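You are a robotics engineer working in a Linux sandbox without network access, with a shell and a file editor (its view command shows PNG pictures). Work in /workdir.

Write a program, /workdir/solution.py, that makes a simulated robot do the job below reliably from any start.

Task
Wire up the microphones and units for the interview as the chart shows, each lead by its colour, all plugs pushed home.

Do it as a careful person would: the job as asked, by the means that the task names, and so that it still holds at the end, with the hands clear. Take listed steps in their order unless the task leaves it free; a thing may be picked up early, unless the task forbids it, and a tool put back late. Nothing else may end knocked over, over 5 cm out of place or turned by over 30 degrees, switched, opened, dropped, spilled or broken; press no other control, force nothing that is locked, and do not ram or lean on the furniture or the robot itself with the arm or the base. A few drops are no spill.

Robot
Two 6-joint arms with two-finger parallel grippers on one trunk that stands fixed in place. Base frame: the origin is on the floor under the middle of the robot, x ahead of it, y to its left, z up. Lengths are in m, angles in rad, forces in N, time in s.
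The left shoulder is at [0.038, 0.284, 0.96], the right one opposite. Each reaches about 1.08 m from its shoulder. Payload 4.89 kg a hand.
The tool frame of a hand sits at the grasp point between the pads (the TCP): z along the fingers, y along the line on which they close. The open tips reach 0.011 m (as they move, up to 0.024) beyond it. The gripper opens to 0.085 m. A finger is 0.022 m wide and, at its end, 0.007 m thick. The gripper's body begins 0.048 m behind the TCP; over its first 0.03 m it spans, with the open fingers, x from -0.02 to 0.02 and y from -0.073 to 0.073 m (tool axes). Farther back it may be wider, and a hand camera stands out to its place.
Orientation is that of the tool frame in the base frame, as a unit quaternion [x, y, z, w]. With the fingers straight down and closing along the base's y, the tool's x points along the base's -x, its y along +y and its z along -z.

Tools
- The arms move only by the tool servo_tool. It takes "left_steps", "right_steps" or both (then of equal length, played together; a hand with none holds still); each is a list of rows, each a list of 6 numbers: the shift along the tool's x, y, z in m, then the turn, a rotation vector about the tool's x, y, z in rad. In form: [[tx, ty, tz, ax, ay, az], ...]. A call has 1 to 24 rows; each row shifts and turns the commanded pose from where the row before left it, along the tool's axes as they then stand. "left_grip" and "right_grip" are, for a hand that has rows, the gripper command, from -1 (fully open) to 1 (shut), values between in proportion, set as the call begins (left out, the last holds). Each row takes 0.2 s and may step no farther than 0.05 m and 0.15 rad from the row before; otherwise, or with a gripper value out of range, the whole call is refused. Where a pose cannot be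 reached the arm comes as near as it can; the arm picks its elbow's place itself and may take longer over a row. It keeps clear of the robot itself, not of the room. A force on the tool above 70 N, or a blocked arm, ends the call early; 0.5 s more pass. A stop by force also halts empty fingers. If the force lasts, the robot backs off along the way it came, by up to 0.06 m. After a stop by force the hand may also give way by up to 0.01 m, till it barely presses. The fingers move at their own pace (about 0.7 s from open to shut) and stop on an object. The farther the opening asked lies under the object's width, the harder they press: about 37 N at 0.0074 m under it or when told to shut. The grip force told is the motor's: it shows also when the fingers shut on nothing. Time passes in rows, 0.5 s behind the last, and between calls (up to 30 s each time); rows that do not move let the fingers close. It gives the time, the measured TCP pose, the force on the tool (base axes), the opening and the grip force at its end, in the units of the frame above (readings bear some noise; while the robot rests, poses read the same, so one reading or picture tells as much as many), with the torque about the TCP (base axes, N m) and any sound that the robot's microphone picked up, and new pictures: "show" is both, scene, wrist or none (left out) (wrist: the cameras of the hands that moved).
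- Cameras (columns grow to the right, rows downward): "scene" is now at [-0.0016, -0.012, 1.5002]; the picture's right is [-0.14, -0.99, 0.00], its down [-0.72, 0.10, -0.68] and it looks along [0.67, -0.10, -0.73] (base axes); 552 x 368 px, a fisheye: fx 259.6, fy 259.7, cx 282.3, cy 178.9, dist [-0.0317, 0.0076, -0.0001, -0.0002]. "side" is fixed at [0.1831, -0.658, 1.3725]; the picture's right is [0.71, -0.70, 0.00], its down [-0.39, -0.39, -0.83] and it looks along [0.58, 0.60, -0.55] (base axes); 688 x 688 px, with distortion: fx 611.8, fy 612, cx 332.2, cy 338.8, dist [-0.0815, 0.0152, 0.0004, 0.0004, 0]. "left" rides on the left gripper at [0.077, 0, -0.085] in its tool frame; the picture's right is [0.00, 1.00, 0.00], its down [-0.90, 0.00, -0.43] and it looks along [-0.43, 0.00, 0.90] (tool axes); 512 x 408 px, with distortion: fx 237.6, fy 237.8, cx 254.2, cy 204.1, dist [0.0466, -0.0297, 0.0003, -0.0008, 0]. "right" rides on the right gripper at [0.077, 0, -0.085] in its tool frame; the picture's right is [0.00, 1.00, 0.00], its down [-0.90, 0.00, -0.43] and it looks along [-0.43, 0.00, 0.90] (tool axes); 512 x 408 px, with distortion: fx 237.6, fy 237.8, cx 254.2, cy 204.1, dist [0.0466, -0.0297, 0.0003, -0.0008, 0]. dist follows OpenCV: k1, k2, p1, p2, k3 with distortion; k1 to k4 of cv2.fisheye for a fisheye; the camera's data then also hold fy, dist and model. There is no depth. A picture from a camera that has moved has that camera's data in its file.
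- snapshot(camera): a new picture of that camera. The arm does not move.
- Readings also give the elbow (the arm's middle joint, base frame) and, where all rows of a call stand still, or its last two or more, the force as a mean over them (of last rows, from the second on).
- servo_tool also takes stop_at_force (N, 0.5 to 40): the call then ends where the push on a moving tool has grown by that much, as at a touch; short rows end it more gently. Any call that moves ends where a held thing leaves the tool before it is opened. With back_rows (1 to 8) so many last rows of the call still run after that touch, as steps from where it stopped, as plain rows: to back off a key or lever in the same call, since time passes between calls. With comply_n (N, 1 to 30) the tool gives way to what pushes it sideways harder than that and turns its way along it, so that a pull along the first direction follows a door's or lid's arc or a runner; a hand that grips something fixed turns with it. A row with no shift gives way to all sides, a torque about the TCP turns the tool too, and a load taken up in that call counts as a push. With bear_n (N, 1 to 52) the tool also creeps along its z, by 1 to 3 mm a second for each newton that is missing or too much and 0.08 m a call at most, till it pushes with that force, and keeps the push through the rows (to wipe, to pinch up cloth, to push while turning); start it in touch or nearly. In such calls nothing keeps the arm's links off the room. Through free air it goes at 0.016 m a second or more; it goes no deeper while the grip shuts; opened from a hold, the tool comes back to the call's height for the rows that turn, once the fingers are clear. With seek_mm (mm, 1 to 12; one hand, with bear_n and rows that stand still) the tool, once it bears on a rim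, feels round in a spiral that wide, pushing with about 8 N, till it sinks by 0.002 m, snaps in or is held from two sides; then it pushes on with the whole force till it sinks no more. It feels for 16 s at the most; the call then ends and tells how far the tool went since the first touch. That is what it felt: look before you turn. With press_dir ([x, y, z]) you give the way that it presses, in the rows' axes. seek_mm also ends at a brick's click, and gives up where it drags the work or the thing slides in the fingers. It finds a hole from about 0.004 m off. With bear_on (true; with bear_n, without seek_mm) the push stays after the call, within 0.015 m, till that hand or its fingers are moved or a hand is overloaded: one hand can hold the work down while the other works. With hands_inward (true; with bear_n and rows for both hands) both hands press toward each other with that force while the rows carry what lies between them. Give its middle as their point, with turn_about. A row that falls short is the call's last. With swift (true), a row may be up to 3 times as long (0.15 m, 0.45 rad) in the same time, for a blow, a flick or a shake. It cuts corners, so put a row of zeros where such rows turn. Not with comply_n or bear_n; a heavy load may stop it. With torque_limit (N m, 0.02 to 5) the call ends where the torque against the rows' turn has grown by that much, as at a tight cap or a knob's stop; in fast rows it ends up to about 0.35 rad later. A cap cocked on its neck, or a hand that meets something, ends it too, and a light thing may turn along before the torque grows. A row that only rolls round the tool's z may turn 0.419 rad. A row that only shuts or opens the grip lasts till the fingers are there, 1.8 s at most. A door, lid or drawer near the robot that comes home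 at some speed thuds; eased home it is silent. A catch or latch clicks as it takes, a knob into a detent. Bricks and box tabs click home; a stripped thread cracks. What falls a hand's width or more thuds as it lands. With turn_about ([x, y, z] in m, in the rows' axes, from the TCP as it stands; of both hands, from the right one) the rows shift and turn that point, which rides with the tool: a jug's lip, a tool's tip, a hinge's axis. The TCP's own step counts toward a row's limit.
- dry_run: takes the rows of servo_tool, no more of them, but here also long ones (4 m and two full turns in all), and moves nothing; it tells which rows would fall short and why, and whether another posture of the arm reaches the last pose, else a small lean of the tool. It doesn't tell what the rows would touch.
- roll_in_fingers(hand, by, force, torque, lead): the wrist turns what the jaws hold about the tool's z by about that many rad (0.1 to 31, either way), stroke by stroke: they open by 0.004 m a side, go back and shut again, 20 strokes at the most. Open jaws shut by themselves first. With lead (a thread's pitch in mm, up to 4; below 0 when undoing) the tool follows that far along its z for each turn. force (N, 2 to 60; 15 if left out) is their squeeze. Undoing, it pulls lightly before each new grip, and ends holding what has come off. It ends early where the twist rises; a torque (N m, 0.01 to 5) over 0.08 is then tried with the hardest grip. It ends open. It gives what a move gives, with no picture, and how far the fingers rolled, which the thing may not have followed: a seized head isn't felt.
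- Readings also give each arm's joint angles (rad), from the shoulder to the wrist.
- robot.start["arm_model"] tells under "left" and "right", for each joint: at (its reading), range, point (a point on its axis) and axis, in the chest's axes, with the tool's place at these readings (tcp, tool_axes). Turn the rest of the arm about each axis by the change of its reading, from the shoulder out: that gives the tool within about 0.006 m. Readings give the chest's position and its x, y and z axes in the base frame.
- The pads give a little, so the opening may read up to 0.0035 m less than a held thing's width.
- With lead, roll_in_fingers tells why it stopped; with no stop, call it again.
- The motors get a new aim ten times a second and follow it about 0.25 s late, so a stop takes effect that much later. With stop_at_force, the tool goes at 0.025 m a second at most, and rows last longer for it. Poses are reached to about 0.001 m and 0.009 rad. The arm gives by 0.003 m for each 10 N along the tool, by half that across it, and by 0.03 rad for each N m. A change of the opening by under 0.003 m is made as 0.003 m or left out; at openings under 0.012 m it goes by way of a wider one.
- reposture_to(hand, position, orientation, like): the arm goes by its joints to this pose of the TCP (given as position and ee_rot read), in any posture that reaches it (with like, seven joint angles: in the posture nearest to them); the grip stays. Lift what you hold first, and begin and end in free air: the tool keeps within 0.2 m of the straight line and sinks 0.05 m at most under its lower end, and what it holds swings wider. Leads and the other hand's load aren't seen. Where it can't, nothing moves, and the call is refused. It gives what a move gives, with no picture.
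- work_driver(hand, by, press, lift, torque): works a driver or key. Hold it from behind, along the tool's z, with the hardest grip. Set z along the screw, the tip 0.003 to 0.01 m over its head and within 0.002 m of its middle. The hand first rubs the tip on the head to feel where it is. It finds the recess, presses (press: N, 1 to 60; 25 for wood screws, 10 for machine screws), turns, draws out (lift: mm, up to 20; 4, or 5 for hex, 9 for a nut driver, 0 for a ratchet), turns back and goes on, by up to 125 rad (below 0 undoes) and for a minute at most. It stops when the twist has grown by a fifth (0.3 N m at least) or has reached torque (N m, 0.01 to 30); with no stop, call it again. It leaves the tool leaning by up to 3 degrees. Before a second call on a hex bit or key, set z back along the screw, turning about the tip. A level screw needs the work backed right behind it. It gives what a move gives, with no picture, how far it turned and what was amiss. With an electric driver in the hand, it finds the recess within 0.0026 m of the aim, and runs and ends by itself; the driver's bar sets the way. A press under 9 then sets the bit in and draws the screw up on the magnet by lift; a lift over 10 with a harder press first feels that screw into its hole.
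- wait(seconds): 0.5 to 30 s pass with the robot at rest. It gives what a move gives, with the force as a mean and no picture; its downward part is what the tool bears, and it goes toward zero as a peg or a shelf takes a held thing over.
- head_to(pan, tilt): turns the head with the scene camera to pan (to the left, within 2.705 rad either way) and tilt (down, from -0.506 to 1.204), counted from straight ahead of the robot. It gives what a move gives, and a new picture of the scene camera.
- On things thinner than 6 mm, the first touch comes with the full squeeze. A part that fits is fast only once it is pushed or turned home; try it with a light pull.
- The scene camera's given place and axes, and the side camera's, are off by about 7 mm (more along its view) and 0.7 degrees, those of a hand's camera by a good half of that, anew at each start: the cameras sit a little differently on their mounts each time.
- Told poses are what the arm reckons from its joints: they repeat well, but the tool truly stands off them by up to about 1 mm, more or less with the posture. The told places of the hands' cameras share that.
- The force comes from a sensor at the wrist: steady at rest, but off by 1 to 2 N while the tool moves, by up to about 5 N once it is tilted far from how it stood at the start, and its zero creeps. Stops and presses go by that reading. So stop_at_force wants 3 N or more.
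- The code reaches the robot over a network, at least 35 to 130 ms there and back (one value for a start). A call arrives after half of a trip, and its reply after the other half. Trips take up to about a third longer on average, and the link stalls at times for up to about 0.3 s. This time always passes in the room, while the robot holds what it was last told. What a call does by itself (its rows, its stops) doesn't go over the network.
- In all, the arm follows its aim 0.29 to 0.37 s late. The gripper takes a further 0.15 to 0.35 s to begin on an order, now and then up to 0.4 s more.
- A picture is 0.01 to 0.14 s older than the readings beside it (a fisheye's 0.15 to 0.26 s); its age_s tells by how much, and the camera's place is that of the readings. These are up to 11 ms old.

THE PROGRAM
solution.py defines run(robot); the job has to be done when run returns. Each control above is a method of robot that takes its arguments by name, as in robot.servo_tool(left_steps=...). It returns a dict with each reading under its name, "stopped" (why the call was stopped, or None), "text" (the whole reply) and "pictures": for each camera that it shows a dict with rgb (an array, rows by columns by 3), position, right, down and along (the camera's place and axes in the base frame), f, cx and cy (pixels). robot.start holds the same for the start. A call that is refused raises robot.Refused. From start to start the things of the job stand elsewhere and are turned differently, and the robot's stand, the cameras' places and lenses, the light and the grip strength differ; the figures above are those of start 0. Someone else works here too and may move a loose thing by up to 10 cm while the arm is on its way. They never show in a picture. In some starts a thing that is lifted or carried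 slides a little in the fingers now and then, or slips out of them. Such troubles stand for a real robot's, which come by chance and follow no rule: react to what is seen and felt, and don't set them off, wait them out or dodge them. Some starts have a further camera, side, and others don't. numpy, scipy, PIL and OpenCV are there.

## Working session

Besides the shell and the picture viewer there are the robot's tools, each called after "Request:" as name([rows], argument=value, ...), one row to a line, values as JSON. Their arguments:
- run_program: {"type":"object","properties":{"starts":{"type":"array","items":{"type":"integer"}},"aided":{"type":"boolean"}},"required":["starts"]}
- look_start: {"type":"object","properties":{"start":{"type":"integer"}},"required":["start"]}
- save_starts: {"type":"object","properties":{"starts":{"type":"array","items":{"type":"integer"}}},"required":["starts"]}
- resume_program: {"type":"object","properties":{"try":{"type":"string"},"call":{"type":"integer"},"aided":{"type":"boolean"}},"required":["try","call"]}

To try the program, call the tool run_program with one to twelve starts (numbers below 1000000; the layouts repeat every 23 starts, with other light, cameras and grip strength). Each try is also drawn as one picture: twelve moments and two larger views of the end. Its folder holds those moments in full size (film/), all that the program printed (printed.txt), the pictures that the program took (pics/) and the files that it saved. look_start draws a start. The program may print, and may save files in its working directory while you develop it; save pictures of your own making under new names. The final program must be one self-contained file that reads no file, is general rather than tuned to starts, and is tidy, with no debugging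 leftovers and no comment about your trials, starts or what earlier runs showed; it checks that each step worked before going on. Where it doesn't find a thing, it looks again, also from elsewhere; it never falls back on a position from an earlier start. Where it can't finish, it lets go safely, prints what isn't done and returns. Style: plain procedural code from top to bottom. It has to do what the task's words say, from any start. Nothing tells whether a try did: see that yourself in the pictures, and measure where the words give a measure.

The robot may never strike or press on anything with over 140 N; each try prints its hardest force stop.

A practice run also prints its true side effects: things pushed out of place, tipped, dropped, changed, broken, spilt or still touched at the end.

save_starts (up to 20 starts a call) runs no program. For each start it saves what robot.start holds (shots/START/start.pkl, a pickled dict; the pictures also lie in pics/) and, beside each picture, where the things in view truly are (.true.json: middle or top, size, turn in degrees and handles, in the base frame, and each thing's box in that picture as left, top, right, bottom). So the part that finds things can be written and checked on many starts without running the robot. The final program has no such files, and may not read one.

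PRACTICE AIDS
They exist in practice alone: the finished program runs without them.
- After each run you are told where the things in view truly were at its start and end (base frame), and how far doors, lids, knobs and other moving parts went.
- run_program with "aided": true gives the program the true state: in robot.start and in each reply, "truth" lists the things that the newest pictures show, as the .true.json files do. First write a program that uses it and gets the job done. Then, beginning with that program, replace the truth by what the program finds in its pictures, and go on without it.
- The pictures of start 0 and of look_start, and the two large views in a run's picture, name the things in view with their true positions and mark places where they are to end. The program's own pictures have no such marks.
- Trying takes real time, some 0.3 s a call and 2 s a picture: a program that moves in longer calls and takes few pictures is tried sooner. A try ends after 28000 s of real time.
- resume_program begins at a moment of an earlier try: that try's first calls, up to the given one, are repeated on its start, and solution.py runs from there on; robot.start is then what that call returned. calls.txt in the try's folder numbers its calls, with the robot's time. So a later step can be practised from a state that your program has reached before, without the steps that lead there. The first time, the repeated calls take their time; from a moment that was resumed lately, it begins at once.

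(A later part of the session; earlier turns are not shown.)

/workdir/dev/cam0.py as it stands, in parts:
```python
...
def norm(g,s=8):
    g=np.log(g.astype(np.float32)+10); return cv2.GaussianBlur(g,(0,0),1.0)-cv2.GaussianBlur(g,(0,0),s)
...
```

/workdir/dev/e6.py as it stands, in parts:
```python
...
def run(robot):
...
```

View /workdir/tmp/m.png

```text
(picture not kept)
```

View /workdir/start0/pics/000_side.png

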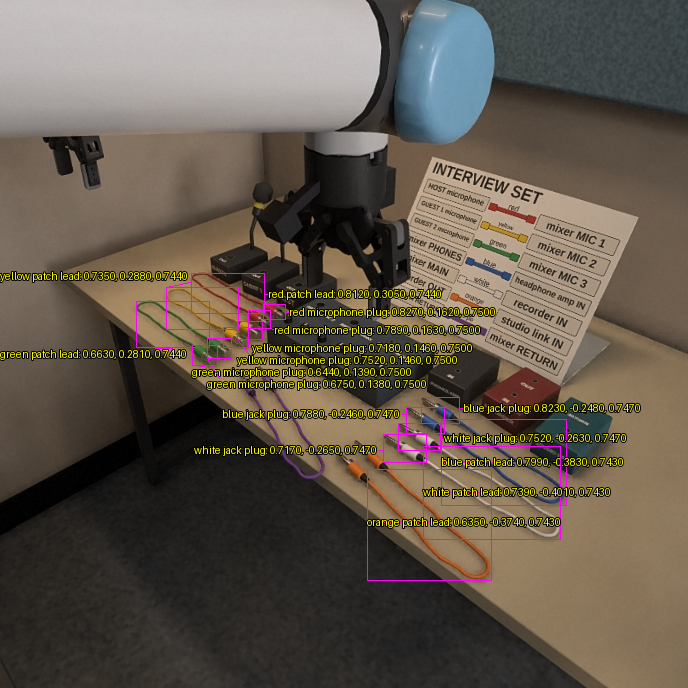

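```bash
cd /workdir; ls runs/008_start1 runs/008_start1/pics | head -50; head -8 runs/008_start1/calls.txt | cut -c1-200; python3 - <<'E'
import json,glob,pickle,numpy as np,cv2
for n in range(0,26,3):
    t=json.load(open(glob.glob(f'shots/{n}/pics/*scene.true.json')[0]))
    t=t if isinstance(t,list) else t.get('things',t)
    s=pickle.load(open(f'shots/{n}/start.pkl','rb'))
    print(n,[round(x['centre'][2],4) for x in t if 'plug' in x['name']][:4],s['left_position'],s['right_position'],s.get('chest position'), [s['arm_model']['right'][k] for k in s['arm_model']['right'] if k=='tcp'])
print(s.keys())
L=pickle.load(open('runs/008_start1/log.pkl','rb'))
print({k:v for k,v in L[0]['pic'].items() if k!='rgb'}); print(L[0]['r'])
f=sorted(glob.glob('runs/008_start1/pics/*left.png'))
print([np.abs(cv2.imread(x)[:,:,::-1].astype(int)-L[0]['pic']['rgb']).max() for x in f[:3]])
E
grep -n "heard\|STOPPED" runs/007_start0/printed.txt | cut -c1-330 | head -8
```

```text
runs/008_start1:
calls.txt
film
film.png
log.pkl
pics
printed.txt
solution.py

runs/008_start1/pics:
000_left.json
000_left.png
000_right.json
000_right.png
000_scene.json
000_scene.png
000_side.json
000_side.png
001_left.json
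001_left.png
001_right.json
001_right.png
002_left.json
002_left.png
002_right.json
002_right.png
003_left.json
003_left.png
003_right.json
003_right.png
005_left.json
005_left.png
005_right.json
005_right.png
006_left.json
006_left.png
007_left.json
007_left.png
009_left.json
009_left.png
011_left.json
011_left.png
011_right.json
011_right.png
013_right.json
013_right.png
014_right.json
014_right.png
015_right.json
015_right.png
1 1.9 s servo_tool
2 3.6 s servo_tool
3 5.2 s servo_tool
4 7.3 s servo_tool
5 9.6 s servo_tool
6 11.6 s servo_tool
7 14.2 s servo_tool
8 16.3 s servo_tool
0 [0.75, 0.75, 0.75, 0.75] [0.5201, 0.2087, 1.0929] [0.5765, -0.2756, 1.0689] [0.0, 0.0, 0.9599] [[0.5765, -0.2756, 0.109]]
3 [0.75, 0.75, 0.75, 0.75] [0.6763, 0.2735, 1.0432] [0.6572, -0.2973, 1.0625] [0.0002, -0.0001, 0.9599] [[0.6571, -0.2973, 0.1024]]
6 [0.75, 0.75, 0.75, 0.75] [0.6618, 0.1852, 1.0453] [0.5665, -0.2244, 1.038] [0.0001, 0.0, 0.9601] [[0.5664, -0.2243, 0.0782]]
9 [0.75, 0.75, 0.75, 0.75] [0.5189, 0.2121, 1.0752] [0.621, -0.1596, 1.0436] [0.0, 0.0001, 0.9602] [[0.6209, -0.1595, 0.0837]]
12 [0.75, 0.75, 0.75, 0.75] [0.6218, 0.3343, 1.0692] [0.583, -0.1773, 1.0732] [-0.0001, 0.0001, 0.9602] [[0.583, -0.1773, 0.1131]]
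15 [0.75, 0.75, 0.75, 0.75] [0.5694, 0.1728, 1.029] [0.6338, -0.2355, 1.0297] [0.0001, 0.0001, 0.9602] [[0.634, -0.2355, 0.0697]]
18 [0.75, 0.75, 0.75, 0.75] [0.6425, 0.2558, 1.0197] [0.5322, -0.1761, 1.0775] [0.0001, -0.0, 0.9599] [[0.5321, -0.1761, 0.1175]]
21 [0.75, 0.75, 0.75, 0.75] [0.5739, 0.212, 1.0123] [0.599, -0.2495, 1.0228] [0.0002, 0.0002, 0.9601] [[0.5991, -0.2494, 0.0627]]
24 [0.75, 0.75, 0.75, 0.75] [0.509, 0.2344, 1.0865] [0.5508, -0.2241, 1.0319] [-0.0002, -0.0001, 0.9602] [[0.5507, -0.224, 0.0719]]
dict_keys(['stopped', 'text', 'time', 'left_position', 'left_ee_rot', 'left_force', 'left_torque', 'left_finger_gap', 'left_grasp_force', 'left_joint angles', 'left_elbow', 'right_position', 'right_ee_rot', 'right_force', 'right_torque', 'right_finger_gap', 'right_grasp_force', 'right_joint angles', 'right_elbow', 'chest position', 'chest axes', 'head pan, tilt', 'pictures', 'arm_model'])
{'position': array([0.6803, 0.2504, 1.099 ]), 'right': array([4.e-04, 1.e+00, 2.e-04]), 'down': array([ 9.036e-01, -4.000e-04,  4.284e-01]), 'along': array([ 4.284e-01,  1.000e-04, -9.036e-01]), 'f': 237.6, 'cx': 254.2, 'cy': 204.1, 'fy': 237.8, 'dist': array([ 0.0466, -0.0297,  0.0003, -0.0008,  0.    ]), 'model': 'radial', 'age_s': 0.03}
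{'stopped': None, 'time': 1.9, 'left_position': [0.7573, 0.2503, 1.0147], 'left_ee_rot': [0.001, 1.0, 0.0, 0.0], 'left_force': [0.1, -0.2, -0.2], 'left_mean force': [0.36, -0.09, -0.07], 'left_torque': [0.02, 0.02, -0.01], 'left_finger_gap': 0.0851, 'left_grasp_force': 0.1, 'left_joint angles': [0.051, 0.541, 0.0, 1.203, 1.742, 1.571, 0.051], 'left_elbow': [0.2782, 0.402, 1.3239], 'right_position': [0.7568, -0.28, 1.0151], 'right_ee_rot': [0.0, 1.0, -0.001, 0.0], 'right_force': [-0.3, 0.5, -0.4], 'right_mean force': [-0.24, 0.23, -0.32], 'right_torque': [-0.07, -0.04, -0.02], 'right_finger_gap': 0.0851, 'right_grasp_force': 0.0, 'right_joint angles': [0.009, 0.524, 0.0, 1.229, 1.752, 1.573, 0.009], 'right_elbow': [0.2719, -0.4109, 1.328], "left joints allow a turn about the tool's z of": [2.967, -2.967], "right joints allow a turn about the tool's z of": [2.967, -2.967], 'chest position': [-0.0002, -0.0001, 0.96], 'chest axes': [[1.0, 0.0, 0.0], [0.0, 1.0, 0.0], [0.0, 0.0, 1.0]], 'head pan, tilt': [0.026, 0.768], 'truth': [{'name': 'red patch lead', 'centre': [0.81, 0.356, 0.744], 'corners': [[0.825, 0.462, 0.742], [0.801, 0.463, 0.742], [0.788, 0.242, 0.749], [0.827, 0.241, 0.749]], 'top_z': 0.75}, {'name': 'red microphone plug', 'centre': [0.787, 0.213, 0.75], 'size': [0.02, 0.02, 0.061], 'yaw': 179.0, 'tilt': 90, 'foot_top_z': [0.738, 0.761]}, {'name': 'red microphone plug', 'centre': [0.826, 0.212, 0.75], 'size': [0.02, 0.02, 0.061], 'yaw': -1.0, 'tilt': 90, 'foot_top_z': [0.738, 0.761]}, {'name': 'yellow patch lead', 'centre': [0.735, 0.338, 0.744], 'corners': [[0.753, 0.435, 0.742], [0.723, 0.438, 0.742], [0.718, 0.224, 0.75], [0.752, 0.224, 0.75]], 'top_z': 0.75}, {'name': 'yellow microphone plug', 'centre': [0.718, 0.196, 0.75], 'size': [0.02, 0.02, 0.061], 'yaw':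 0.0, 'tilt': 90, 'foot_top_z': [0.74, 0.76]}, {'name': 'yellow microphone plug', 'centre': [0.752, 0.196, 0.75], 'size': [0.02, 0.02, 0.061], 'yaw': -180.0, 'tilt': 90, 'foot_top_z': [0.74, 0.76]}, {'name': 'green patch lead', 'centre': [0.676, 0.388, 0.744], 'corners': [[0.673, 0.492, 0.742], [0.647, 0.277, 0.749], [0.678, 0.273, 0.749], [0.702, 0.486, 0.742]], 'top_z': 0.75}, {'name': 'green microphone plug', 'centre': [0.644, 0.248, 0.75], 'size': [0.02, 0.02, 0.061], 'yaw': -7.0, 'tilt': 90, 'foot_top_z': [0.738, 0.761]}, {'name': 'green microphone plug', 'centre': [0.675, 0.245, 0.75], 'size': [0.02, 0.02, 0.061], 'yaw': 173.0, 'tilt': 90, 'foot_top_z': [0.738, 0.761]}, {'name': 'blue patch lead', 'centre': [0.854, -0.318, 0.774], 'corners': [[0.842, -0.239, 0.747], [0.808, -0.242, 0.747], [0.864, -0.389, 0.763], [0.895, -0.378, 0.798]], 'top_z': 0.815}, {'name': 'blue jack plug', 'centre': [0.806, -0.207, 0.747], 'size': [0.014, 0.014, 0.074], 'yaw': -177.0, 'tilt': 90, 'foot_top_z': [0.739, 0.755]}, {'name': 'blue jack plug', 'centre': [0.839, -0.204, 0.747], 'size': [0.014, 0.014, 0.074], 'yaw': 5.0, 'tilt': 90, 'foot_top_z': [0.74, 0.754]}, {'name': 'white patch lead', 'centre': [0.725, -0.369, 0.744], 'corners': [[0.715, -0.266, 0.747], [0.703, -0.461, 0.743], [0.732, -0.46, 0.742], [0.749, -0.267, 0.747]], 'top_z': 0.747}, {'name': 'white jack plug', 'centre': [0.715, -0.231, 0.747], 'size': [0.014, 0.014, 0.074], 'yaw': 180.0, 'tilt': 90, 'foot_top_z': [0.74, 0.754]}, {'name': 'white jack plug', 'centre': [0.752, -0.232, 0.747], 'size': [0.014, 0.014, 0.074], 'yaw': 175.0, 'tilt': 90, 'foot_top_z': [0.74, 0.754]}, {'name': 'orange patch lead', 'centre': [0.682, -0.373, 0.744], 'corners': [[0.674, -0.272, 0.747], [0.649, -0.275, 0.747], [0.692, -0.466, 0.748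], [0.713, -0.461, 0.747]], 'top_z': 0.748}]}
[np.int64(247), np.int64(0), np.int64(223)]
97:RESULT seek 7.700000000000017 [  6.1  -0.1 -30.3] [-1.3, -2.6, 1.8] stopped in row 3 (right hand): it sank and bears again, or is held from two sides; the commanded pose is now the measured one ['the right tool went since the first touch: [-0.0036, -0.0001, -0.0236]', 'heard: snap', 'stopped in row 3 (right hand): it sank and
```

```bash
mkdir -p /workdir/src; cd /workdir; cat > src/s1_basics.py <<'E'
"""Wire up the interview set: seven leads, fourteen plugs, one plug at a time."""
import cv2
import numpy as np
from scipy.optimize import least_squares
from scipy.spatial.transform import Rotation

# The wiring chart: colour, kind of plug, working hand and the two sockets (box, label).
CHART = [
    ("red", "mic", "left", [("host", "OUT"), ("mixer", "MIC 1")]),
    ("yellow", "mic", "left", [("guest 1", "OUT"), ("mixer", "MIC 2")]),
    ("green", "mic", "left", [("guest 2", "OUT"), ("mixer", "MIC 3")]),
    ("blue", "jack", "right", [("mixer", "PHONES"), ("amp", "IN")]),
    ("white", "jack", "right", [("mixer", "MAIN"), ("recorder", "IN")]),
    ("orange", "jack", "right", [("recorder", "OUT"), ("link", "IN")]),
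    ("purple", "jack", "right", [("link", "RETURN"), ("mixer", "RETURN")]),
]

# A plug is told by its shoulder (where barrel meets nose) and its direction (toward the tip).
PLUGS = {
    "mic": {"radius": 0.00975, "nose": 0.015, "nose_radius": 0.00825},
    "jack": {"radius": 0.007, "nose": 0.028, "nose_radius": 0.003},
}
RING, BARREL, TAIL = 0.007, 0.034, 0.046  # how far ring, barrel and cone end behind the shoulder
CORD_RADIUS = 0.00225

# Boxes in their own frame: x toward the back, y to the left, from the middle of the top.
BOX_HEIGHT = 0.044
MIXER_LABELS = ["MIC 1", "MIC 2", "MIC 3", "PHONES", "MAIN", "RETURN"]
MIXER_SOCKETS = {label: (0.0415, 0.110 - 0.044 * i) for i, label in enumerate(MIXER_LABELS)}
MIXER_KNOBS = [(x - 0.080, y) for x, y in MIXER_SOCKETS.values()]
FRONT, REAR = (-0.021, 0.0), (0.033, 0.0)
SOCKETS = {
    "mixer": MIXER_SOCKETS,
    "host": {"OUT": FRONT},
    "guest 1": {"OUT": FRONT},
    "guest 2": {"OUT": FRONT},
    "amp": {"IN": FRONT},
    "recorder": {"IN": FRONT, "OUT": REAR},
    "link": {"IN": FRONT, "RETURN": REAR},
}
MICROPHONES = ["host", "guest 1", "guest 2"]
UNITS = ["amp", "recorder", "link"]

SIDE = {"left": 1, "right": -1}
OTHER = {"left": "right", "right": "left"}
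UP = np.array([0.0, 0.0, 1.0])
CAMERA_AT = np.array([0.077, 0.0, -0.085])
CAMERA_LOOKS = np.array([-0.43, 0.0, 0.903])
WIDE_OPEN = 0.085

# What is known during the job; run() fills it.
world = {}


# ---------------------------------------------------------------- geometry

def unit(v):
    v = np.asarray(v, float)
    return v / np.maximum(np.linalg.norm(v, axis=-1, keepdims=True), 1e-9)


def turn(vector):
    return Rotation.from_rotvec(vector).as_matrix()


def angle_between(R0, R1):
    return float(np.arccos(np.clip((np.trace(R0.T @ R1) - 1) / 2, -1, 1)))


def tool(yaw=0.0, pitch=0.0):
    """Fingers down and camera toward the robot, then leant forward by pitch and turned by yaw."""
    return turn([0, 0, yaw]) @ turn([0, -pitch, 0]) @ np.diag([-1.0, 1.0, -1.0])


def half_size(box):
    return np.array([0.073, 0.132] if box == "mixer" else [0.054, 0.033])


def on_box(place, local, z):
    """The base-frame point of a spot on a box that stands at place = (x, y, yaw)."""
    x, y, yaw = place
    local = np.asarray(local, float)
    c, s = np.cos(yaw), np.sin(yaw)
    return np.stack([x + c * local[..., 0] - s * local[..., 1],
                     y + s * local[..., 0] + c * local[..., 1],
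                     np.full(local.shape[:-1], z)], -1)


def block(xs, ys, zs):
    return np.array([[x, y, z] for x in xs for y in ys for z in zs], float)


def gripper_pieces(gap):
    """The hand as convex pieces (their eight corners in the tool frame), fingers first."""
    g = gap / 2
    dz = np.sqrt(0.0575 ** 2 - (g - 0.0057) ** 2) - 0.0575
    finger = [
        block((-0.011, 0.011), (g, g + 0.007), (dz - 0.013, dz + 0.024)),
        block((-0.007, 0.007), (g + 0.007, g + 0.013), (dz - 0.020, dz + 0.017)),
        block((-0.0135, 0.0135), (g + 0.002, g + 0.032), (dz - 0.033, dz - 0.018)),
    ]
    for half, near, far in ((0.0135, (g + 0.026, dz - 0.027), (0.059, -0.075)),
                            (0.0195, (g + 0.0075, dz - 0.014), (0.0132, -0.0775))):
        finger.append(np.array([[x, y + w, z] for x in (-half, half) for w in (-0.007, 0.007)
                                for y, z in (near, far)]))
    camera = [(0.0625, -0.096), (0.090, -0.083), (0.072, -0.117), (0.100, -0.105)]
    return finger + [piece * [1, -1, 1] for piece in finger] + [
        block((-0.02, 0.02), (-0.043, 0.043), (-0.10, -0.048)),
        block((-0.053, -0.032), (-0.019, 0.019), (-0.122, -0.083)),
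        block((0.037, 0.07), (-0.018, 0.018), (-0.124, -0.108)),
        np.array([[x, y, z] for x, z in camera for y in (-0.018, 0.018)]),
    ]


def arm_joints(hand, p, R):
    """Joint angles for tool poses (arrays of them), the wrist's points, and which poses are reached."""
    if hand == "left":
        p, R = p * [1, -1, 1], R * np.outer([1, -1, 1], [1, -1, 1])
    z = R[..., 2]
    outer = p - 0.242 * z - [0.06, -0.42, 0.96]
    reach = np.maximum(np.hypot(outer[..., 0], outer[..., 1]), 0.135)
    q1 = np.arctan2(outer[..., 1], outer[..., 0]) - np.arcsin(0.134 / reach)
    radial = np.stack([np.cos(q1), np.sin(q1), 0 * q1], -1)
    normal = np.cross(UP, radial)
    q6 = np.arccos(np.clip((z * normal).sum(-1), -1, 1))
    phi = np.arctan2((z * radial).sum(-1), z[..., 2]) % (2 * np.pi) - np.pi / 2
    link = np.sin(phi)[..., None] * radial + np.cos(phi)[..., None] * UP
    inner = outer - 0.1 * link
    far, high = (inner * radial).sum(-1), inner[..., 2]
    cosine = (far ** 2 + high ** 2 - 0.425 ** 2 - 0.392 ** 2) / (2 * 0.425 * 0.392)
    q4 = np.arccos(np.clip(cosine, -1, 1))
    q2 = np.arctan2(far, high) - np.arctan2(0.392 * np.sin(q4), 0.425 + 0.392 * np.cos(q4))
    q5 = q2 + q4 - phi + np.pi / 2
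    q7 = np.arctan2((link * R[..., 1]).sum(-1), -(link * R[..., 0]).sum(-1))
    reached = (q4 > 0.25) & (q4 < 2.7) & (np.abs(q7) < 2.93) & (np.abs(q6 - np.pi / 2) < 1.2)
    wrist = np.stack([outer, inner, inner - 0.134 * normal], -2) + [0.06, -0.42, 0.96]
    if hand == "left":
        wrist = wrist * [1, -1, 1]
    return np.stack([q1, q2, q4, q5, q6, q7], -1), wrist, reached


# ---------------------------------------------------------------- motion

def measured_pose(hand):
    reading = world["reading"]
    return (np.array(reading[hand + "_position"], float),
            Rotation.from_quat(reading[hand + "_ee_rot"]).as_matrix())


def finger_gap(hand):
    return world["reading"][hand + "_finger_gap"]


def rows_between(start, end, step, twist):
    (p0, R0), (p1, R1) = start, end
    w = Rotation.from_matrix(R0.T @ R1).as_rotvec()
    n = int(max(1, np.ceil(np.linalg.norm(p1 - p0) / step), np.ceil(np.linalg.norm(w) / twist)))
    return [[float(v) for v in np.r_[(R0 @ turn(w * i / n)).T @ (p1 - p0), w] / n] for i in range(n)]


def move(hand, poses, gap=None, step=0.045, twist=0.14, rest=0, picture=False, **options):
    """Lead one hand through the poses; give the last reply. After a stop the aim is the measured pose."""
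    rows = []
    for pose in poses:
        rows += rows_between(world["aim"][hand], pose, step, twist)
        world["aim"][hand] = pose
    rows += [[0.0] * 6] * max(rest, 2 * picture)
    if gap is not None:
        options[hand + "_grip"] = float(np.clip(1 - 2 * gap / WIDE_OPEN, -1, 1))
    for first in range(0, len(rows), 24):
        options[hand + "_steps"] = rows[first:first + 24]
        if picture and first + 24 >= len(rows):
            options["show"] = "wrist"
        reply = world["reading"] = world["robot"].servo_tool(**options)
        if reply["stopped"]:
            world["aim"][hand] = measured_pose(hand)
            break
    return reply


def camera_pose(target, distance, yaw=0.0, pitch=0.0):
    """The tool pose whose camera looks at the target from that distance."""
    R = tool(yaw, pitch)
    return np.asarray(target, float) - R @ (CAMERA_AT + distance * CAMERA_LOOKS), R

E
cat > dev/t1.py <<'E'
import pickle,glob
exec(open('/workdir/src/s1_basics.py').read())
np.set_printoptions(precision=3,suppress=True,linewidth=160)
L=pickle.load(open('/workdir/runs/008_start1/log.pkl','rb'))
for e in L[5:]:
    world['reading']=e['r'];h=e['cam']
    p,R=measured_pose(h); q,w,ok=arm_joints(h,p,R)
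    print(h,q,np.array(e['r'][h+'_joint angles'])[[0,1,3,4,5,6]],ok)
E
python3 dev/t1.py
```

```text
right [0.113 0.632 1.432 2.064 1.573 0.113] [0.113 0.632 1.431 2.065 1.573 0.113] True
left [0.349 0.953 0.844 1.89  1.609 0.35 ] [0.349 0.953 0.843 1.888 1.609 0.349] True
right [-0.161  0.387  1.566  1.951  1.571 -0.163] [-0.161  0.386  1.567  1.953  1.573 -0.162] True
left [ 0.296  0.922  0.944  2.001  1.497 -0.494] [ 0.297  0.923  0.942  2.     1.497 -0.496] True
left [0.336 0.872 1.395 2.864 1.593 0.029] [0.335 0.871 1.395 2.862 1.592 0.03 ] True
left [0.443 0.996 0.832 1.954 1.845 1.123] [0.443 0.997 0.831 1.953 1.845 1.122] True
right [0.374 0.99  0.771 1.851 1.604 0.377] [0.374 0.99  0.773 1.852 1.604 0.375] True
left [-0.198  0.385  1.569  1.954  1.573 -0.198] [-0.197  0.386  1.567  1.953  1.573 -0.197] True
right [ 0.324  0.953  0.884  1.973  1.505 -0.47 ] [ 0.325  0.955  0.881  1.97   1.504 -0.469] True
right [0.368 0.894 1.35  2.844 1.611 0.055] [0.367 0.894 1.351 2.845 1.609 0.054] True
right [0.468 1.04  0.746 1.905 1.849 1.151] [0.468 1.04  0.744 1.902 1.85  1.154] True
```

```bash
cd /workdir; cat > src/s2_camera.py <<'E'

# ---------------------------------------------------------------- pictures

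def make_view(hand, picture):
    """A hand camera's picture with its place, its lens and the pixels that the hand leaves free."""
    u, _, vt = np.linalg.svd(np.c_[picture["right"], picture["down"], picture["along"]])
    view = {"hand": hand, "rgb": picture["rgb"], "place": np.array(picture["position"], float),
            "axes": u @ vt, "dist": np.array(picture["dist"], float), "tool": measured_pose(hand),
            "focal": np.array([picture["f"], picture["fy"]]), "centre": np.array([picture["cx"], picture["cy"]])}
    p, R = view["tool"]
    free = np.ones(view["rgb"].shape[:2], np.uint8)
    for piece in gripper_pieces(finger_gap(hand))[:-3]:
        corners = project(view, p + piece @ R.T)
        cv2.fillConvexPoly(free, cv2.convexHull(np.round(corners).astype(np.int32)), 0)
    margin = 5 if hand in world["mount"] else 25
    view["free"] = cv2.erode(free, np.ones((margin, margin), np.uint8), borderValue=0).astype(np.float32)
    return view


def camera(view, mount=None):
    """Where the camera truly is: its told place, corrected by the shift and turn of its mount."""
    if mount is None:
        mount = world["mount"].get(view["hand"], np.zeros(6))
    return view["place"] + view["axes"] @ mount[:3], view["axes"] @ turn(mount[3:])


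def project(view, points, mount=None):
    place, axes = camera(view, mount)
    q = (np.asarray(points) - place) @ axes
    depth = np.maximum(q[..., 2], 1e-3)
    x, y = np.clip(q[..., 0] / depth, -1.6, 1.6), np.clip(q[..., 1] / depth, -1.6, 1.6)
    k1, k2, p1, p2, k3 = view["dist"][:5]
    r2 = np.minimum(x * x + y * y, 2.3)
    gain = 1 + r2 * (k1 + r2 * (k2 + r2 * k3))
    return np.stack([x * gain + 2 * p1 * x * y + p2 * (r2 + 2 * x * x),
                     y * gain + p1 * (r2 + 2 * y * y) + 2 * p2 * x * y], -1) * view["focal"] + view["centre"]


def sample(image, pixels):
    """The image's values at an array of pixels; zero outside."""
    flat = pixels.reshape(-1, pixels.shape[-2], 2).astype(np.float32)
    values = cv2.remap(image, flat[..., 0], flat[..., 1], cv2.INTER_LINEAR)
    return values.reshape(pixels.shape[:-1] + image.shape[2:])


def level_grid(xs, ys, z, cell):
    """Points of a level plane, laid out as seen from the robot: far side on top, left side left."""
    x, y = np.meshgrid(np.arange(xs[1], xs[0], -cell), np.arange(ys[1], ys[0], -cell), indexing="ij")
    return np.stack([x, y, np.full(x.shape, z)], -1)


def learn_table_colour(view):
    pixels = project(view, level_grid((0.63, 0.80), (-0.5, 0.5), 0.74, 0.004))
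    seen = sample(view["rgb"], pixels)[sample(view["free"], pixels) > 0.99].astype(float)
    bright = seen[:, 1] > np.percentile(seen[:, 1], 35)
    world["table colour"][view["hand"]] = np.median(seen[bright], axis=0)


def tones(view):
    """Per pixel: red and blue against green, and brightness, as logarithms relative to the table."""
    if "tones" not in view:
        rgb = cv2.GaussianBlur(view["rgb"].astype(np.float32), (0, 0), 0.6)
        log = np.log(rgb / world["table colour"][view["hand"]].astype(np.float32) + 0.04)
        view["tones"] = (log[..., 0] - log[..., 1], log[..., 2] - log[..., 1], log.max(-1))
    return view["tones"]


def ramp(value, low, high):
    return np.clip((value - low) / (high - low), 0, 1)

E
cat > dev/off.py <<'E'
import pickle,glob,sys,os,time
for f in sorted(glob.glob('/workdir/src/s[0-9]*.py')): exec(compile(open(f).read(),f,'exec'))
np.set_printoptions(precision=3,suppress=True,linewidth=170)
SURVEY=[1,2,4,8,10,11,12,14,16,17,20,22]
def load(n,mount=True):
    L=pickle.load(open(f'/workdir/runs/008_start{n}/log.pkl','rb'))
    world.clear(); world.update({'mount':{},'table colour':{},'top':{},'boxes':{},'rng':np.random.default_rng(0)})
    f=f'/workdir/tmp/cal{n}.pkl'
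    if mount and os.path.exists(f): world.update(pickle.load(open(f,'rb')))
    V=[]
    for e in L:
        world['reading']=e['r']; V.append(make_view(e['cam'],e['pic']))
    learn_table_colour(V[0]); learn_table_colour(V[1])
    return L,V
def mont(ims, cols, scale=1.0, gamma=0.75, out='/workdir/tmp/m.png'):
    ims=[(np.clip(i,0,1)*255).astype(np.uint8) if i.dtype!=np.uint8 else i for i in ims]
    ims=[np.dstack([i]*3) if i.ndim==2 else i for i in ims]
    ims=[cv2.resize(i,None,fx=scale,fy=scale,interpolation=cv2.INTER_CUBIC if scale>1 else cv2.INTER_AREA) for i in ims]
    h=max(i.shape[0] for i in ims); w=max(i.shape[1] for i in ims)
    rows=(len(ims)+cols-1)//cols
    M=np.zeros((rows*h,cols*w,3),np.uint8)
    for k,i in enumerate(ims):
        M[k//cols*h:k//cols*h+i.shape[0],k%cols*w:k%cols*w+i.shape[1]]=i
    M=(255*(M/255.)**gamma).astype(np.uint8)
    cv2.imwrite(out,M[:,:,::-1])
def up(im): return np.ascontiguousarray(im[::-1,::-1])
E
cat > dev/t2.py <<'E'
exec(open('/workdir/dev/off.py').read())
ims=[]
for n in [1,8,14,20]:
    L,V=load(n,False)
    print(n,world['table colour'])
    P=np.full((400,400,3),255,np.uint8)
    for k in (4,5,3):
        v=V[k];u,w,b=tones(v);m=(v['free']>0)&(b>-1.6)
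        j=np.clip(200+u[m]*130,0,399).astype(int);i=np.clip(130-w[m]*130,0,399).astype(int)
        P[i,j]=np.clip(v['rgb'][m]/world['table colour'][v['hand']]*[150,125,100],0,255)
    for t in np.arange(-2,2,0.5):
        cv2.line(P,(int(200+t*130),0),(int(200+t*130),399),(200,200,200) if t else (0,0,0));cv2.line(P,(0,int(130-t*130)),(399,int(130-t*130)),(200,200,200)if t else (0,0,0))
    ims.append(P)
for n in [1,8,14,20]:
    L,V=load(n,False)
    v=V[5]; ims.append(cv2.resize(up((v['rgb']*(0.5+0.5*v['free'][...,None])+(1-v['free'][...,None])*[0,0,50]).astype(np.uint8)),(400,319)))
mont(ims,4)
E
python3 dev/t2.py
```

```text
1 {'left': array([132., 106.,  79.]), 'right': array([131., 104.,  78.])}
8 {'left': array([138., 111.,  85.]), 'right': array([140., 114.,  93.])}
14 {'left': array([134., 109.,  79.]), 'right': array([139., 114.,  86.])}
20 {'left': array([127., 103.,  79.]), 'right': array([117.,  96.,  76.])}
```

View /workdir/tmp/m.png

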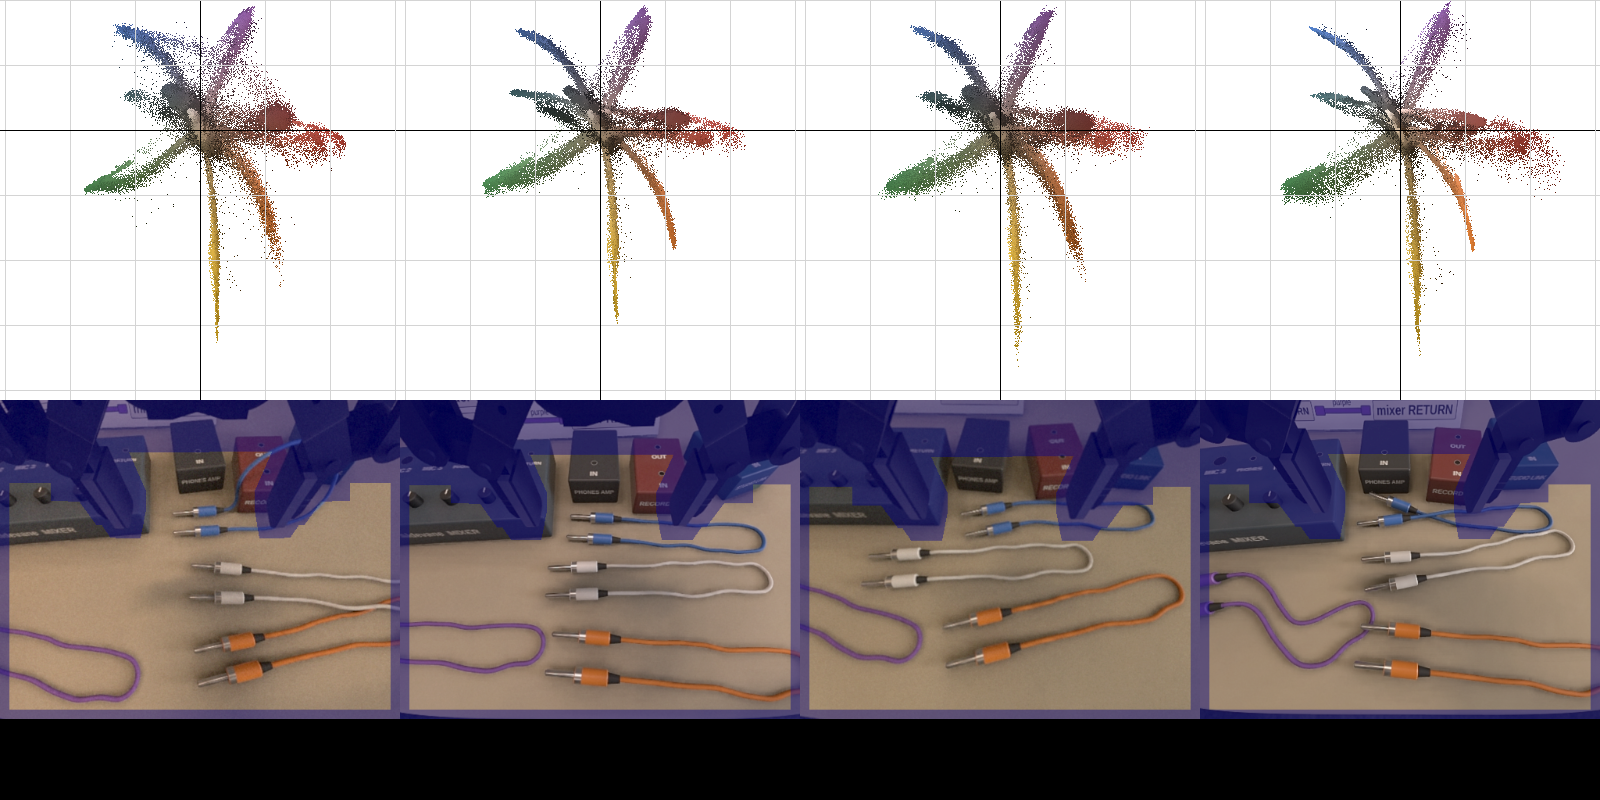

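```bash
cd /workdir; python3 - <<'E'
import re
s=open('src/s2_camera.py').read()
old=s[s.index('def tones(view):'):s.index('def ramp(')]
new='''def tones(view):
    """Per pixel and relative to the table, in logarithms: hue, saturation, brightest and darkest channel."""
    if "tones" not in view:
        rgb = cv2.GaussianBlur(view["rgb"].astype(np.float32), (0, 0), 0.6)
        log = np.log(rgb / world["table colour"][view["hand"]].astype(np.float32) + 0.04)
        red, blue = log[..., 0] - log[..., 1], log[..., 2] - log[..., 1]
        view["tones"] = {"hue": np.degrees(np.arctan2(blue, red)), "saturation": np.hypot(red, blue),
                         "blue": blue, "high": log.max(-1), "low": log.min(-1)}
    return view["tones"]


def colour_map(view, colour):
    """How much each pixel looks like the colour, from 0 to 1."""
    if colour not in view:
        t = tones(view)
        if colour == "black":
            share = ramp(t["high"], -0.35, -0.85) * ramp(t["saturation"], 0.6, 0.4)
        elif colour == "white":
            share = (ramp(t["high"] + 3 * np.minimum(t["blue"], 0.15), 0.15, 0.6) * ramp(t["blue"], 0.0, 0.08)
                     * ramp(t["saturation"], 0.4, 0.3))
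        else:
            hue, width, low, high = HUES[colour]
            off = np.abs((t["hue"] - hue + 180) % 360 - 180)
            share = ramp(off, width + 8, width) * ramp(t["saturation"], low, high) * ramp(t["high"], -1.7, -1.3)
        view[colour] = share.astype(np.float32)
    return view[colour]


'''
s=s.replace(old,new)
s=s.replace('''# ---------------------------------------------------------------- pictures
''','''# ---------------------------------------------------------------- pictures

# Hue and its half width in degrees, and the saturation over which a pixel comes to count.
HUES = {"red": (-3, 18, 0.2, 0.55), "orange": (-54, 12, 0.25, 0.65), "yellow": (-85, 10, 0.3, 0.8),
        "green": (-152, 16, 0.2, 0.6), "blue": (128, 11, 0.4, 0.65), "purple": (69, 14, 0.25, 0.6),
        "teal": (157, 12, 0.25, 0.42), "slate": (128, 14, 0.15, 0.26)}

''')
open('src/s2_camera.py','w').write(s)
E
cat > src/s3_boxes.py <<'E'

# ---------------------------------------------------------------- boxes, sockets and calibration

BOX_COLOURS = {"mixer": "slate", "recorder": "red", "link": "teal"}
LABEL_SIZES = {"IN": (0.007, 0.010), "OUT": (0.007, 0.021), "PHONES": (0.006, 0.033), "RETURN": (0.006, 0.033)}
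LABEL_AHEAD = 0.021


def socket_radius(box, label):
    return 0.0085 if box in MICROPHONES or label.startswith("MIC") else 0.0036


def top_height(hand):
    return world["top"].get(hand, 0.74 + BOX_HEIGHT)


def box_features(view):
    """Channels to match boxes on: dark body, bright fine print, and each box colour."""
    if "features" not in view:
        low = tones(view)["low"]
        plain = cv2.morphologyEx(low, cv2.MORPH_OPEN, np.ones((9, 9), np.uint8))
        body = ramp(plain, -0.3, -0.7)
        marks = ramp(low - plain, 0.1, 0.7) * ramp(plain, -0.3, -0.5) * ramp(tones(view)["saturation"], 0.6, 0.45)
        view["features"] = [body, marks] + [colour_map(view, colour) for colour in BOX_COLOURS.values()]
    return view["features"]


def box_patterns(box, cell):
    """What the box's top looks like from above: weights for its outline and inside, and its print."""
    hx, hy = half_size(box)
    x, y = level_grid((-hx - 0.008, hx + 0.008), (-hy - 0.008, hy + 0.008), 0, cell).transpose(2, 0, 1)[:2]
    inside = ((np.abs(x) < hx) & (np.abs(y) < hy)).astype(np.float32)
    around = (1 - inside) * (x > -hx)
    marks = np.zeros_like(inside)
    for label, (sx, sy) in SOCKETS[box].items():
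        high, wide = LABEL_SIZES.get(label, (0.007, 0.026))
        marks[(np.abs(x - sx + LABEL_AHEAD) < high / 2) & (np.abs(y - sy) < wide / 2)] = 1
        marks[np.abs(np.hypot(x - sx, y - sy) - socket_radius(box, label)) < 0.0007] = 0.5
    marks = cv2.GaussianBlur(marks, (0, 0), 0.001 / cell)
    core = inside * (np.abs(x) < hx - 0.004) * (np.abs(y) < hy - 0.004)
    marks = (marks - marks[core > 0].mean()) * core
    return inside / inside.sum(), (around / around.sum()).astype(np.float32), core, marks / np.linalg.norm(marks)


def box_candidates(views, box, centre, reach, yaws, count=1, cell=0.0015):
    """The best places (score, x, y, yaw) for a box within reach = (x, y) of the centre."""
    span = np.hypot(*half_size(box)) + 0.01 + np.asarray(reach)
    grid = level_grid((centre[0] - span[0], centre[0] + span[0]), (centre[1] - span[1], centre[1] + span[1]), 0, cell)
    total, seen = 0, 0
    for view in views:
        pixels = project(view, grid + top_height(view["hand"]) * UP)
        free = sample(view["free"], pixels)[..., None]
        total, seen = total + free * np.dstack([sample(f, pixels) for f in box_features(view)]), seen + free
    body, marks, *colours = (total / np.maximum(seen, 0.5)).transpose(2, 0, 1).astype(np.float32)
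    seen = np.minimum(seen[..., 0], 1)
    colours = dict(zip(BOX_COLOURS, colours))
    tint = colours.pop(box) if box in BOX_COLOURS else body - colours["recorder"] - colours["link"]
    marks = cv2.GaussianBlur(marks, (0, 0), 0.001 / cell)
    patterns = box_patterns(box, cell)
    rows, columns = patterns[0].shape
    size = int(np.hypot(rows, columns)) | 1
    scores = []
    for yaw in yaws:
        warp = cv2.getRotationMatrix2D((columns / 2, rows / 2), np.degrees(yaw), 1)
        warp[:, 2] += [size // 2 - columns / 2, size // 2 - rows / 2]
        inside, around, core, printed = (cv2.warpAffine(p, warp, (size, size)) for p in patterns)
        outline = cv2.filter2D(body, -1, inside) + cv2.filter2D(seen - body, -1, around)
        spread = cv2.filter2D(marks ** 2, -1, core) - cv2.filter2D(marks, -1, core) ** 2 / core.sum()
        fit = cv2.filter2D(marks, -1, printed) / np.sqrt(np.maximum(spread, 0) + 0.5)
        scores.append(0.25 * outline + 0.25 * cv2.filter2D(tint, -1, inside) + 0.5 * fit)
    best, which = np.max(scores, 0), np.argmax(scores, 0)
    best[(np.abs(grid[..., :2] - centre[:2]) > reach).any(-1)] = -1
    found = []
    for _ in range(count):
        i = np.unravel_index(best.argmax(), best.shape)
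        found.append((float(best[i]), grid[i][0], grid[i][1], yaws[which[i]]))
        best[np.linalg.norm(grid - grid[i], axis=-1) < 0.06] = -1
    return found


def peak(scores):
    """The place of an array's maximum, to a fraction of a cell; None if it lies on the border."""
    i, j = np.unravel_index(scores.argmax(), scores.shape)
    if not (0 < i < scores.shape[0] - 1 and 0 < j < scores.shape[1] - 1):
        return None
    lines = scores[i - 1:i + 2, j], scores[i, j - 1:j + 2]
    return np.array([i, j]) + [0.5 * (a - c) / min(a + c - 2 * b, -1e-9) for a, b, c in lines]


def match_print(views, mount, z):
    """Follow patches of the mixer's labels from view to view: their points and (point, view, pixel) rows."""
    cell, place = 0.0005, world["boxes"]["mixer"]
    local = level_grid((-0.015, 0.056), (-0.16, 0.16), 0, cell)[..., :2]
    plans, frees = [], []
    for view in views:
        pixels = project(view, on_box(place, local, z), mount)
        low = sample(tones(view)["low"], pixels)
        plans.append(cv2.GaussianBlur(low, (0, 0), 1.0) - cv2.GaussianBlur(low, (0, 0), 8))
        frees.append(cv2.blur(sample(view["free"], pixels), (29, 25)) > 0.99)
    points, rows, far = [], [], 26 if not mount.any() else 6
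    for x, y in MIXER_SOCKETS.values():
        for side in (-0.007, 0.007):
            i, j = np.round((local[0, 0] - [x - LABEL_AHEAD, y + side]) / cell).astype(int)
            first = next((k for k in range(len(views)) if frees[k][i, j]), None)
            matches = []
            for k, plan in enumerate(plans if first is not None else []):
                scores = cv2.matchTemplate(plan[i - 16 - far:i + 17 + far, j - 16 - far:j + 17 + far],
                                           plans[first][i - 16:i + 17, j - 16:j + 17], cv2.TM_CCOEFF_NORMED)
                at = peak(scores)
                if at is not None and scores.max() > 0.8 and frees[k][i + int(at[0]) - far, j + int(at[1]) - far]:
                    spot = on_box(place, local[i, j] - (at - far) * cell, z)
                    matches.append((len(points), k, *project(views[k], spot, mount)))
            if len(matches) >= 3:
                rows += matches
                points.append(on_box(place, local[i, j], z))
    return np.array(points), np.array(rows)


def calibrate(hand, views):
    """Find the camera's mount and the height of the box tops from views of the mixer's labels."""
    mount, z = np.zeros(6), top_height(hand)
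    for _ in range(3):
        points, rows = match_print(views, mount, z)
        if len(points) < 6 or len(rows) < 28:
            return False
        index, seen_in = rows[:, 0].astype(int), rows[:, 1].astype(int)

        def errors(v):
            spots = np.c_[v[7:].reshape(-1, 2), np.full(len(points), v[6])]
            off = [project(view, spots[index[seen_in == k]], v[:6]) - rows[seen_in == k, 2:]
                   for k, view in enumerate(views)]
            return np.r_[np.concatenate(off).ravel(), v[:3] * 20, v[3:6] * 10]

        fit = least_squares(errors, np.r_[mount, z, points[:, :2].ravel()], loss="soft_l1", f_scale=0.4, x_scale=0.001)
        mount, z = fit.x[:6], fit.x[6]
    note("calibration", hand, mount * 1000, z, len(points), len(rows), np.median(np.abs(fit.fun)))  # DEV
    if np.median(np.abs(fit.fun)) > 0.4:
        return False
    world["mount"][hand], world["top"][hand] = mount, z
    return True

E
cat >> dev/off.py <<'E'
def note(*a): print(*a)
def draw_box(im,v,name,place,col=(0,255,0)):
    hx,hy=half_size(name); z=top_height(v['hand'])
    c=project(v,on_box(place,[[hx,hy],[hx,-hy],[-hx,-hy],[-hx,hy]],z))
    cv2.polylines(im,[np.round(c*16).astype(np.int32)],True,col,1,cv2.LINE_AA,4)
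    for l,s in SOCKETS[name].items():
        q=project(v,on_box(place,s,z)); cv2.circle(im,tuple(np.round(q*16).astype(int)),20,col,-1,cv2.LINE_AA,4)
E
cat > dev/t3.py <<'E'
exec(open('/workdir/dev/off.py').read())
ims=[]
for n in SURVEY:
    L,V=load(n,False)
    t=time.time()
    c=box_candidates(V[:2],'mixer',np.array([0.85,-0.02]),(0.15,0.22),np.radians(np.arange(-20,21,2.5)),2,0.002)
    print(n,np.array(c).ravel(),round(time.time()-t,2))
    world['boxes']['mixer']=c[0][1:]
    t=time.time()
    print(calibrate('left',[V[i] for i in (6,8,9,10,2)]),calibrate('right',[V[i] for i in (11,13,14,15,3)]),time.time()-t)
    pickle.dump({k:world[k] for k in ('mount','top','boxes')},open(f'/workdir/tmp/cal{n}.pkl','wb'))
    im=V[6]['rgb'].copy(); draw_box(im,V[6],'mixer',c[0][1:]); ims.append(up(im)[50:330])
mont(ims,3)
E
python3 dev/t3.py
```

```text
1 [ 0.892  0.855  0.011  0.087  0.707  0.863 -0.073  0.087] 0.67
calibration left [-0.99   4.227 -1.96  -7.522 -4.066 -5.054] 0.7833907632286857 10 41 0.0914938186691927
calibration right [ 0.25   0.397  2.009 -7.606 -3.202  3.924] 0.784517643031384 9 36 0.12288959355309714
True True 0.8637051582336426
2 [ 0.919  0.847 -0.045 -0.044  0.743  0.843 -0.131 -0.087] 0.61
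calibration left [-0.819 -0.419  1.573  1.631 -1.809  4.634] 0.7835329799333366 9 34 0.055957529450608945
calibration right [-2.374 -0.104 -4.86   2.087 -3.238  3.252] 0.7854760405096306 9 37 0.08616071596425456
True True 0.758704662322998
4 [ 0.885  0.845 -0.053  0.087  0.72   0.839  0.007  0.087] 0.62
calibration left [-1.837  3.117 12.949 -1.717  2.722 -0.887] 0.7845934079551329 8 33 0.057771046638720236
calibration right [ 0.849  0.157 -9.766  0.866  7.266 -3.994] 0.7845603945813449 12 45 0.04799813287925048
True True 0.7829582691192627
8 [ 0.858  0.863 -0.045  0.087  0.728  0.855  0.037  0.087] 0.61
calibration left [ 1.557 -1.825 -3.49  -4.73  -3.848  2.65 ] 0.7836799971683442 10 39 0.04966306712563551
calibration right [ 3.224 -0.196 -2.792  0.45   2.444  3.178] 0.7841383526896986 10 40 0.08730273293426194
True True 0.7524359226226807
10 [ 0.806  0.825 -0.043  0.087  0.665  0.833 -0.125  0.   ] 0.61
calibration left [-1.069 -1.479 -3.881 -5.781  9.088 -1.773] 0.7839034251109835 11 43 0.07446023238996702
calibration right [-2.959  5.149 -5.245 -3.345  3.525  6.223] 0.7856745038912847 11 44 0.10617448507230165
True True 0.8161864280700684
11 [ 0.84   0.877 -0.149  0.131  0.685  0.889 -0.237  0.131] 0.62
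calibration left [-1.474  2.301 -6.12  -2.313  5.845  0.803] 0.7838805414758285 10 39 0.057770959284200264
calibration right [ 1.593 -1.371 -1.181  3.24   3.005 -9.477] 0.7855454632032931 10 38 0.0833054709105312
True True 0.7816312313079834
12 [ 0.91   0.847  0.005  0.131  0.695  0.859 -0.083  0.131] 0.62
calibration left [-0.339  0.44   2.183  4.26   0.981 -1.506] 0.7840679056948054 9 36 0.04324699546815225
calibration right [-1.459 -2.429  0.323  6.738  6.952  1.4  ] 0.7862931258564059 10 40 0.06813890492215945
True True 0.8087003231048584
14 [ 0.793  0.883 -0.093  0.044  0.638  0.885 -0.003 -0.044] 0.61
calibration left [-2.017  3.736  4.145  0.35   2.538  4.284] 0.7840631325938447 10 38 0.08285263665879725
calibration right [-2.05  -3.735  4.965 -9.161  0.134 -2.99 ] 0.7869149206415259 10 36 0.08291520840690225
True True 0.8177614212036133
16 [ 0.882  0.851 -0.053 -0.044  0.714  0.855  0.037 -0.044] 0.63
calibration left [-4.919 -2.325  8.841 -4.217  3.561  0.278] 0.782555527928808 8 32 0.05056068559996163
calibration right [ 1.499  5.57  -5.118 11.082  4.622  4.055] 0.7853590136974498 10 40 0.07786406577902483
True True 0.7654805183410645
17 [ 0.917  0.829  0.053  0.087  0.741  0.837 -0.033  0.087] 0.61
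calibration left [-1.276  0.119 -3.119 -0.793  4.489  3.596] 0.783401802071573 11 43 0.04667350884916743
calibration right [-3.03   0.455  0.605  6.685  7.641  0.086] 0.784674319641874 12 47 0.06022636490943839
True True 0.7984194755554199
20 [ 0.847  0.849 -0.095  0.131  0.679  0.839 -0.003  0.087] 0.65
calibration left [-0.431 -1.339  3.648  3.     1.227 -2.953] 0.7846098637142854 9 35 0.05812416879766147
calibration right [-2.826 -7.008  1.112  3.719  2.858 -0.132] 0.7847612537530309 9 33 0.04457326891049718
True True 0.8136465549468994
22 [ 0.908  0.851 -0.089  0.     0.734  0.853  0.001  0.   ] 0.65
calibration left [-4.924 -3.813 -5.653 -1.557  5.804 -2.543] 0.7836754227811471 10 40 0.06563223263094642
calibration right [-1.627  1.989 -3.868 -2.685 -2.026  2.214] 0.7846799258177707 9 36 0.04625668307258479
True True 0.8298690319061279
```

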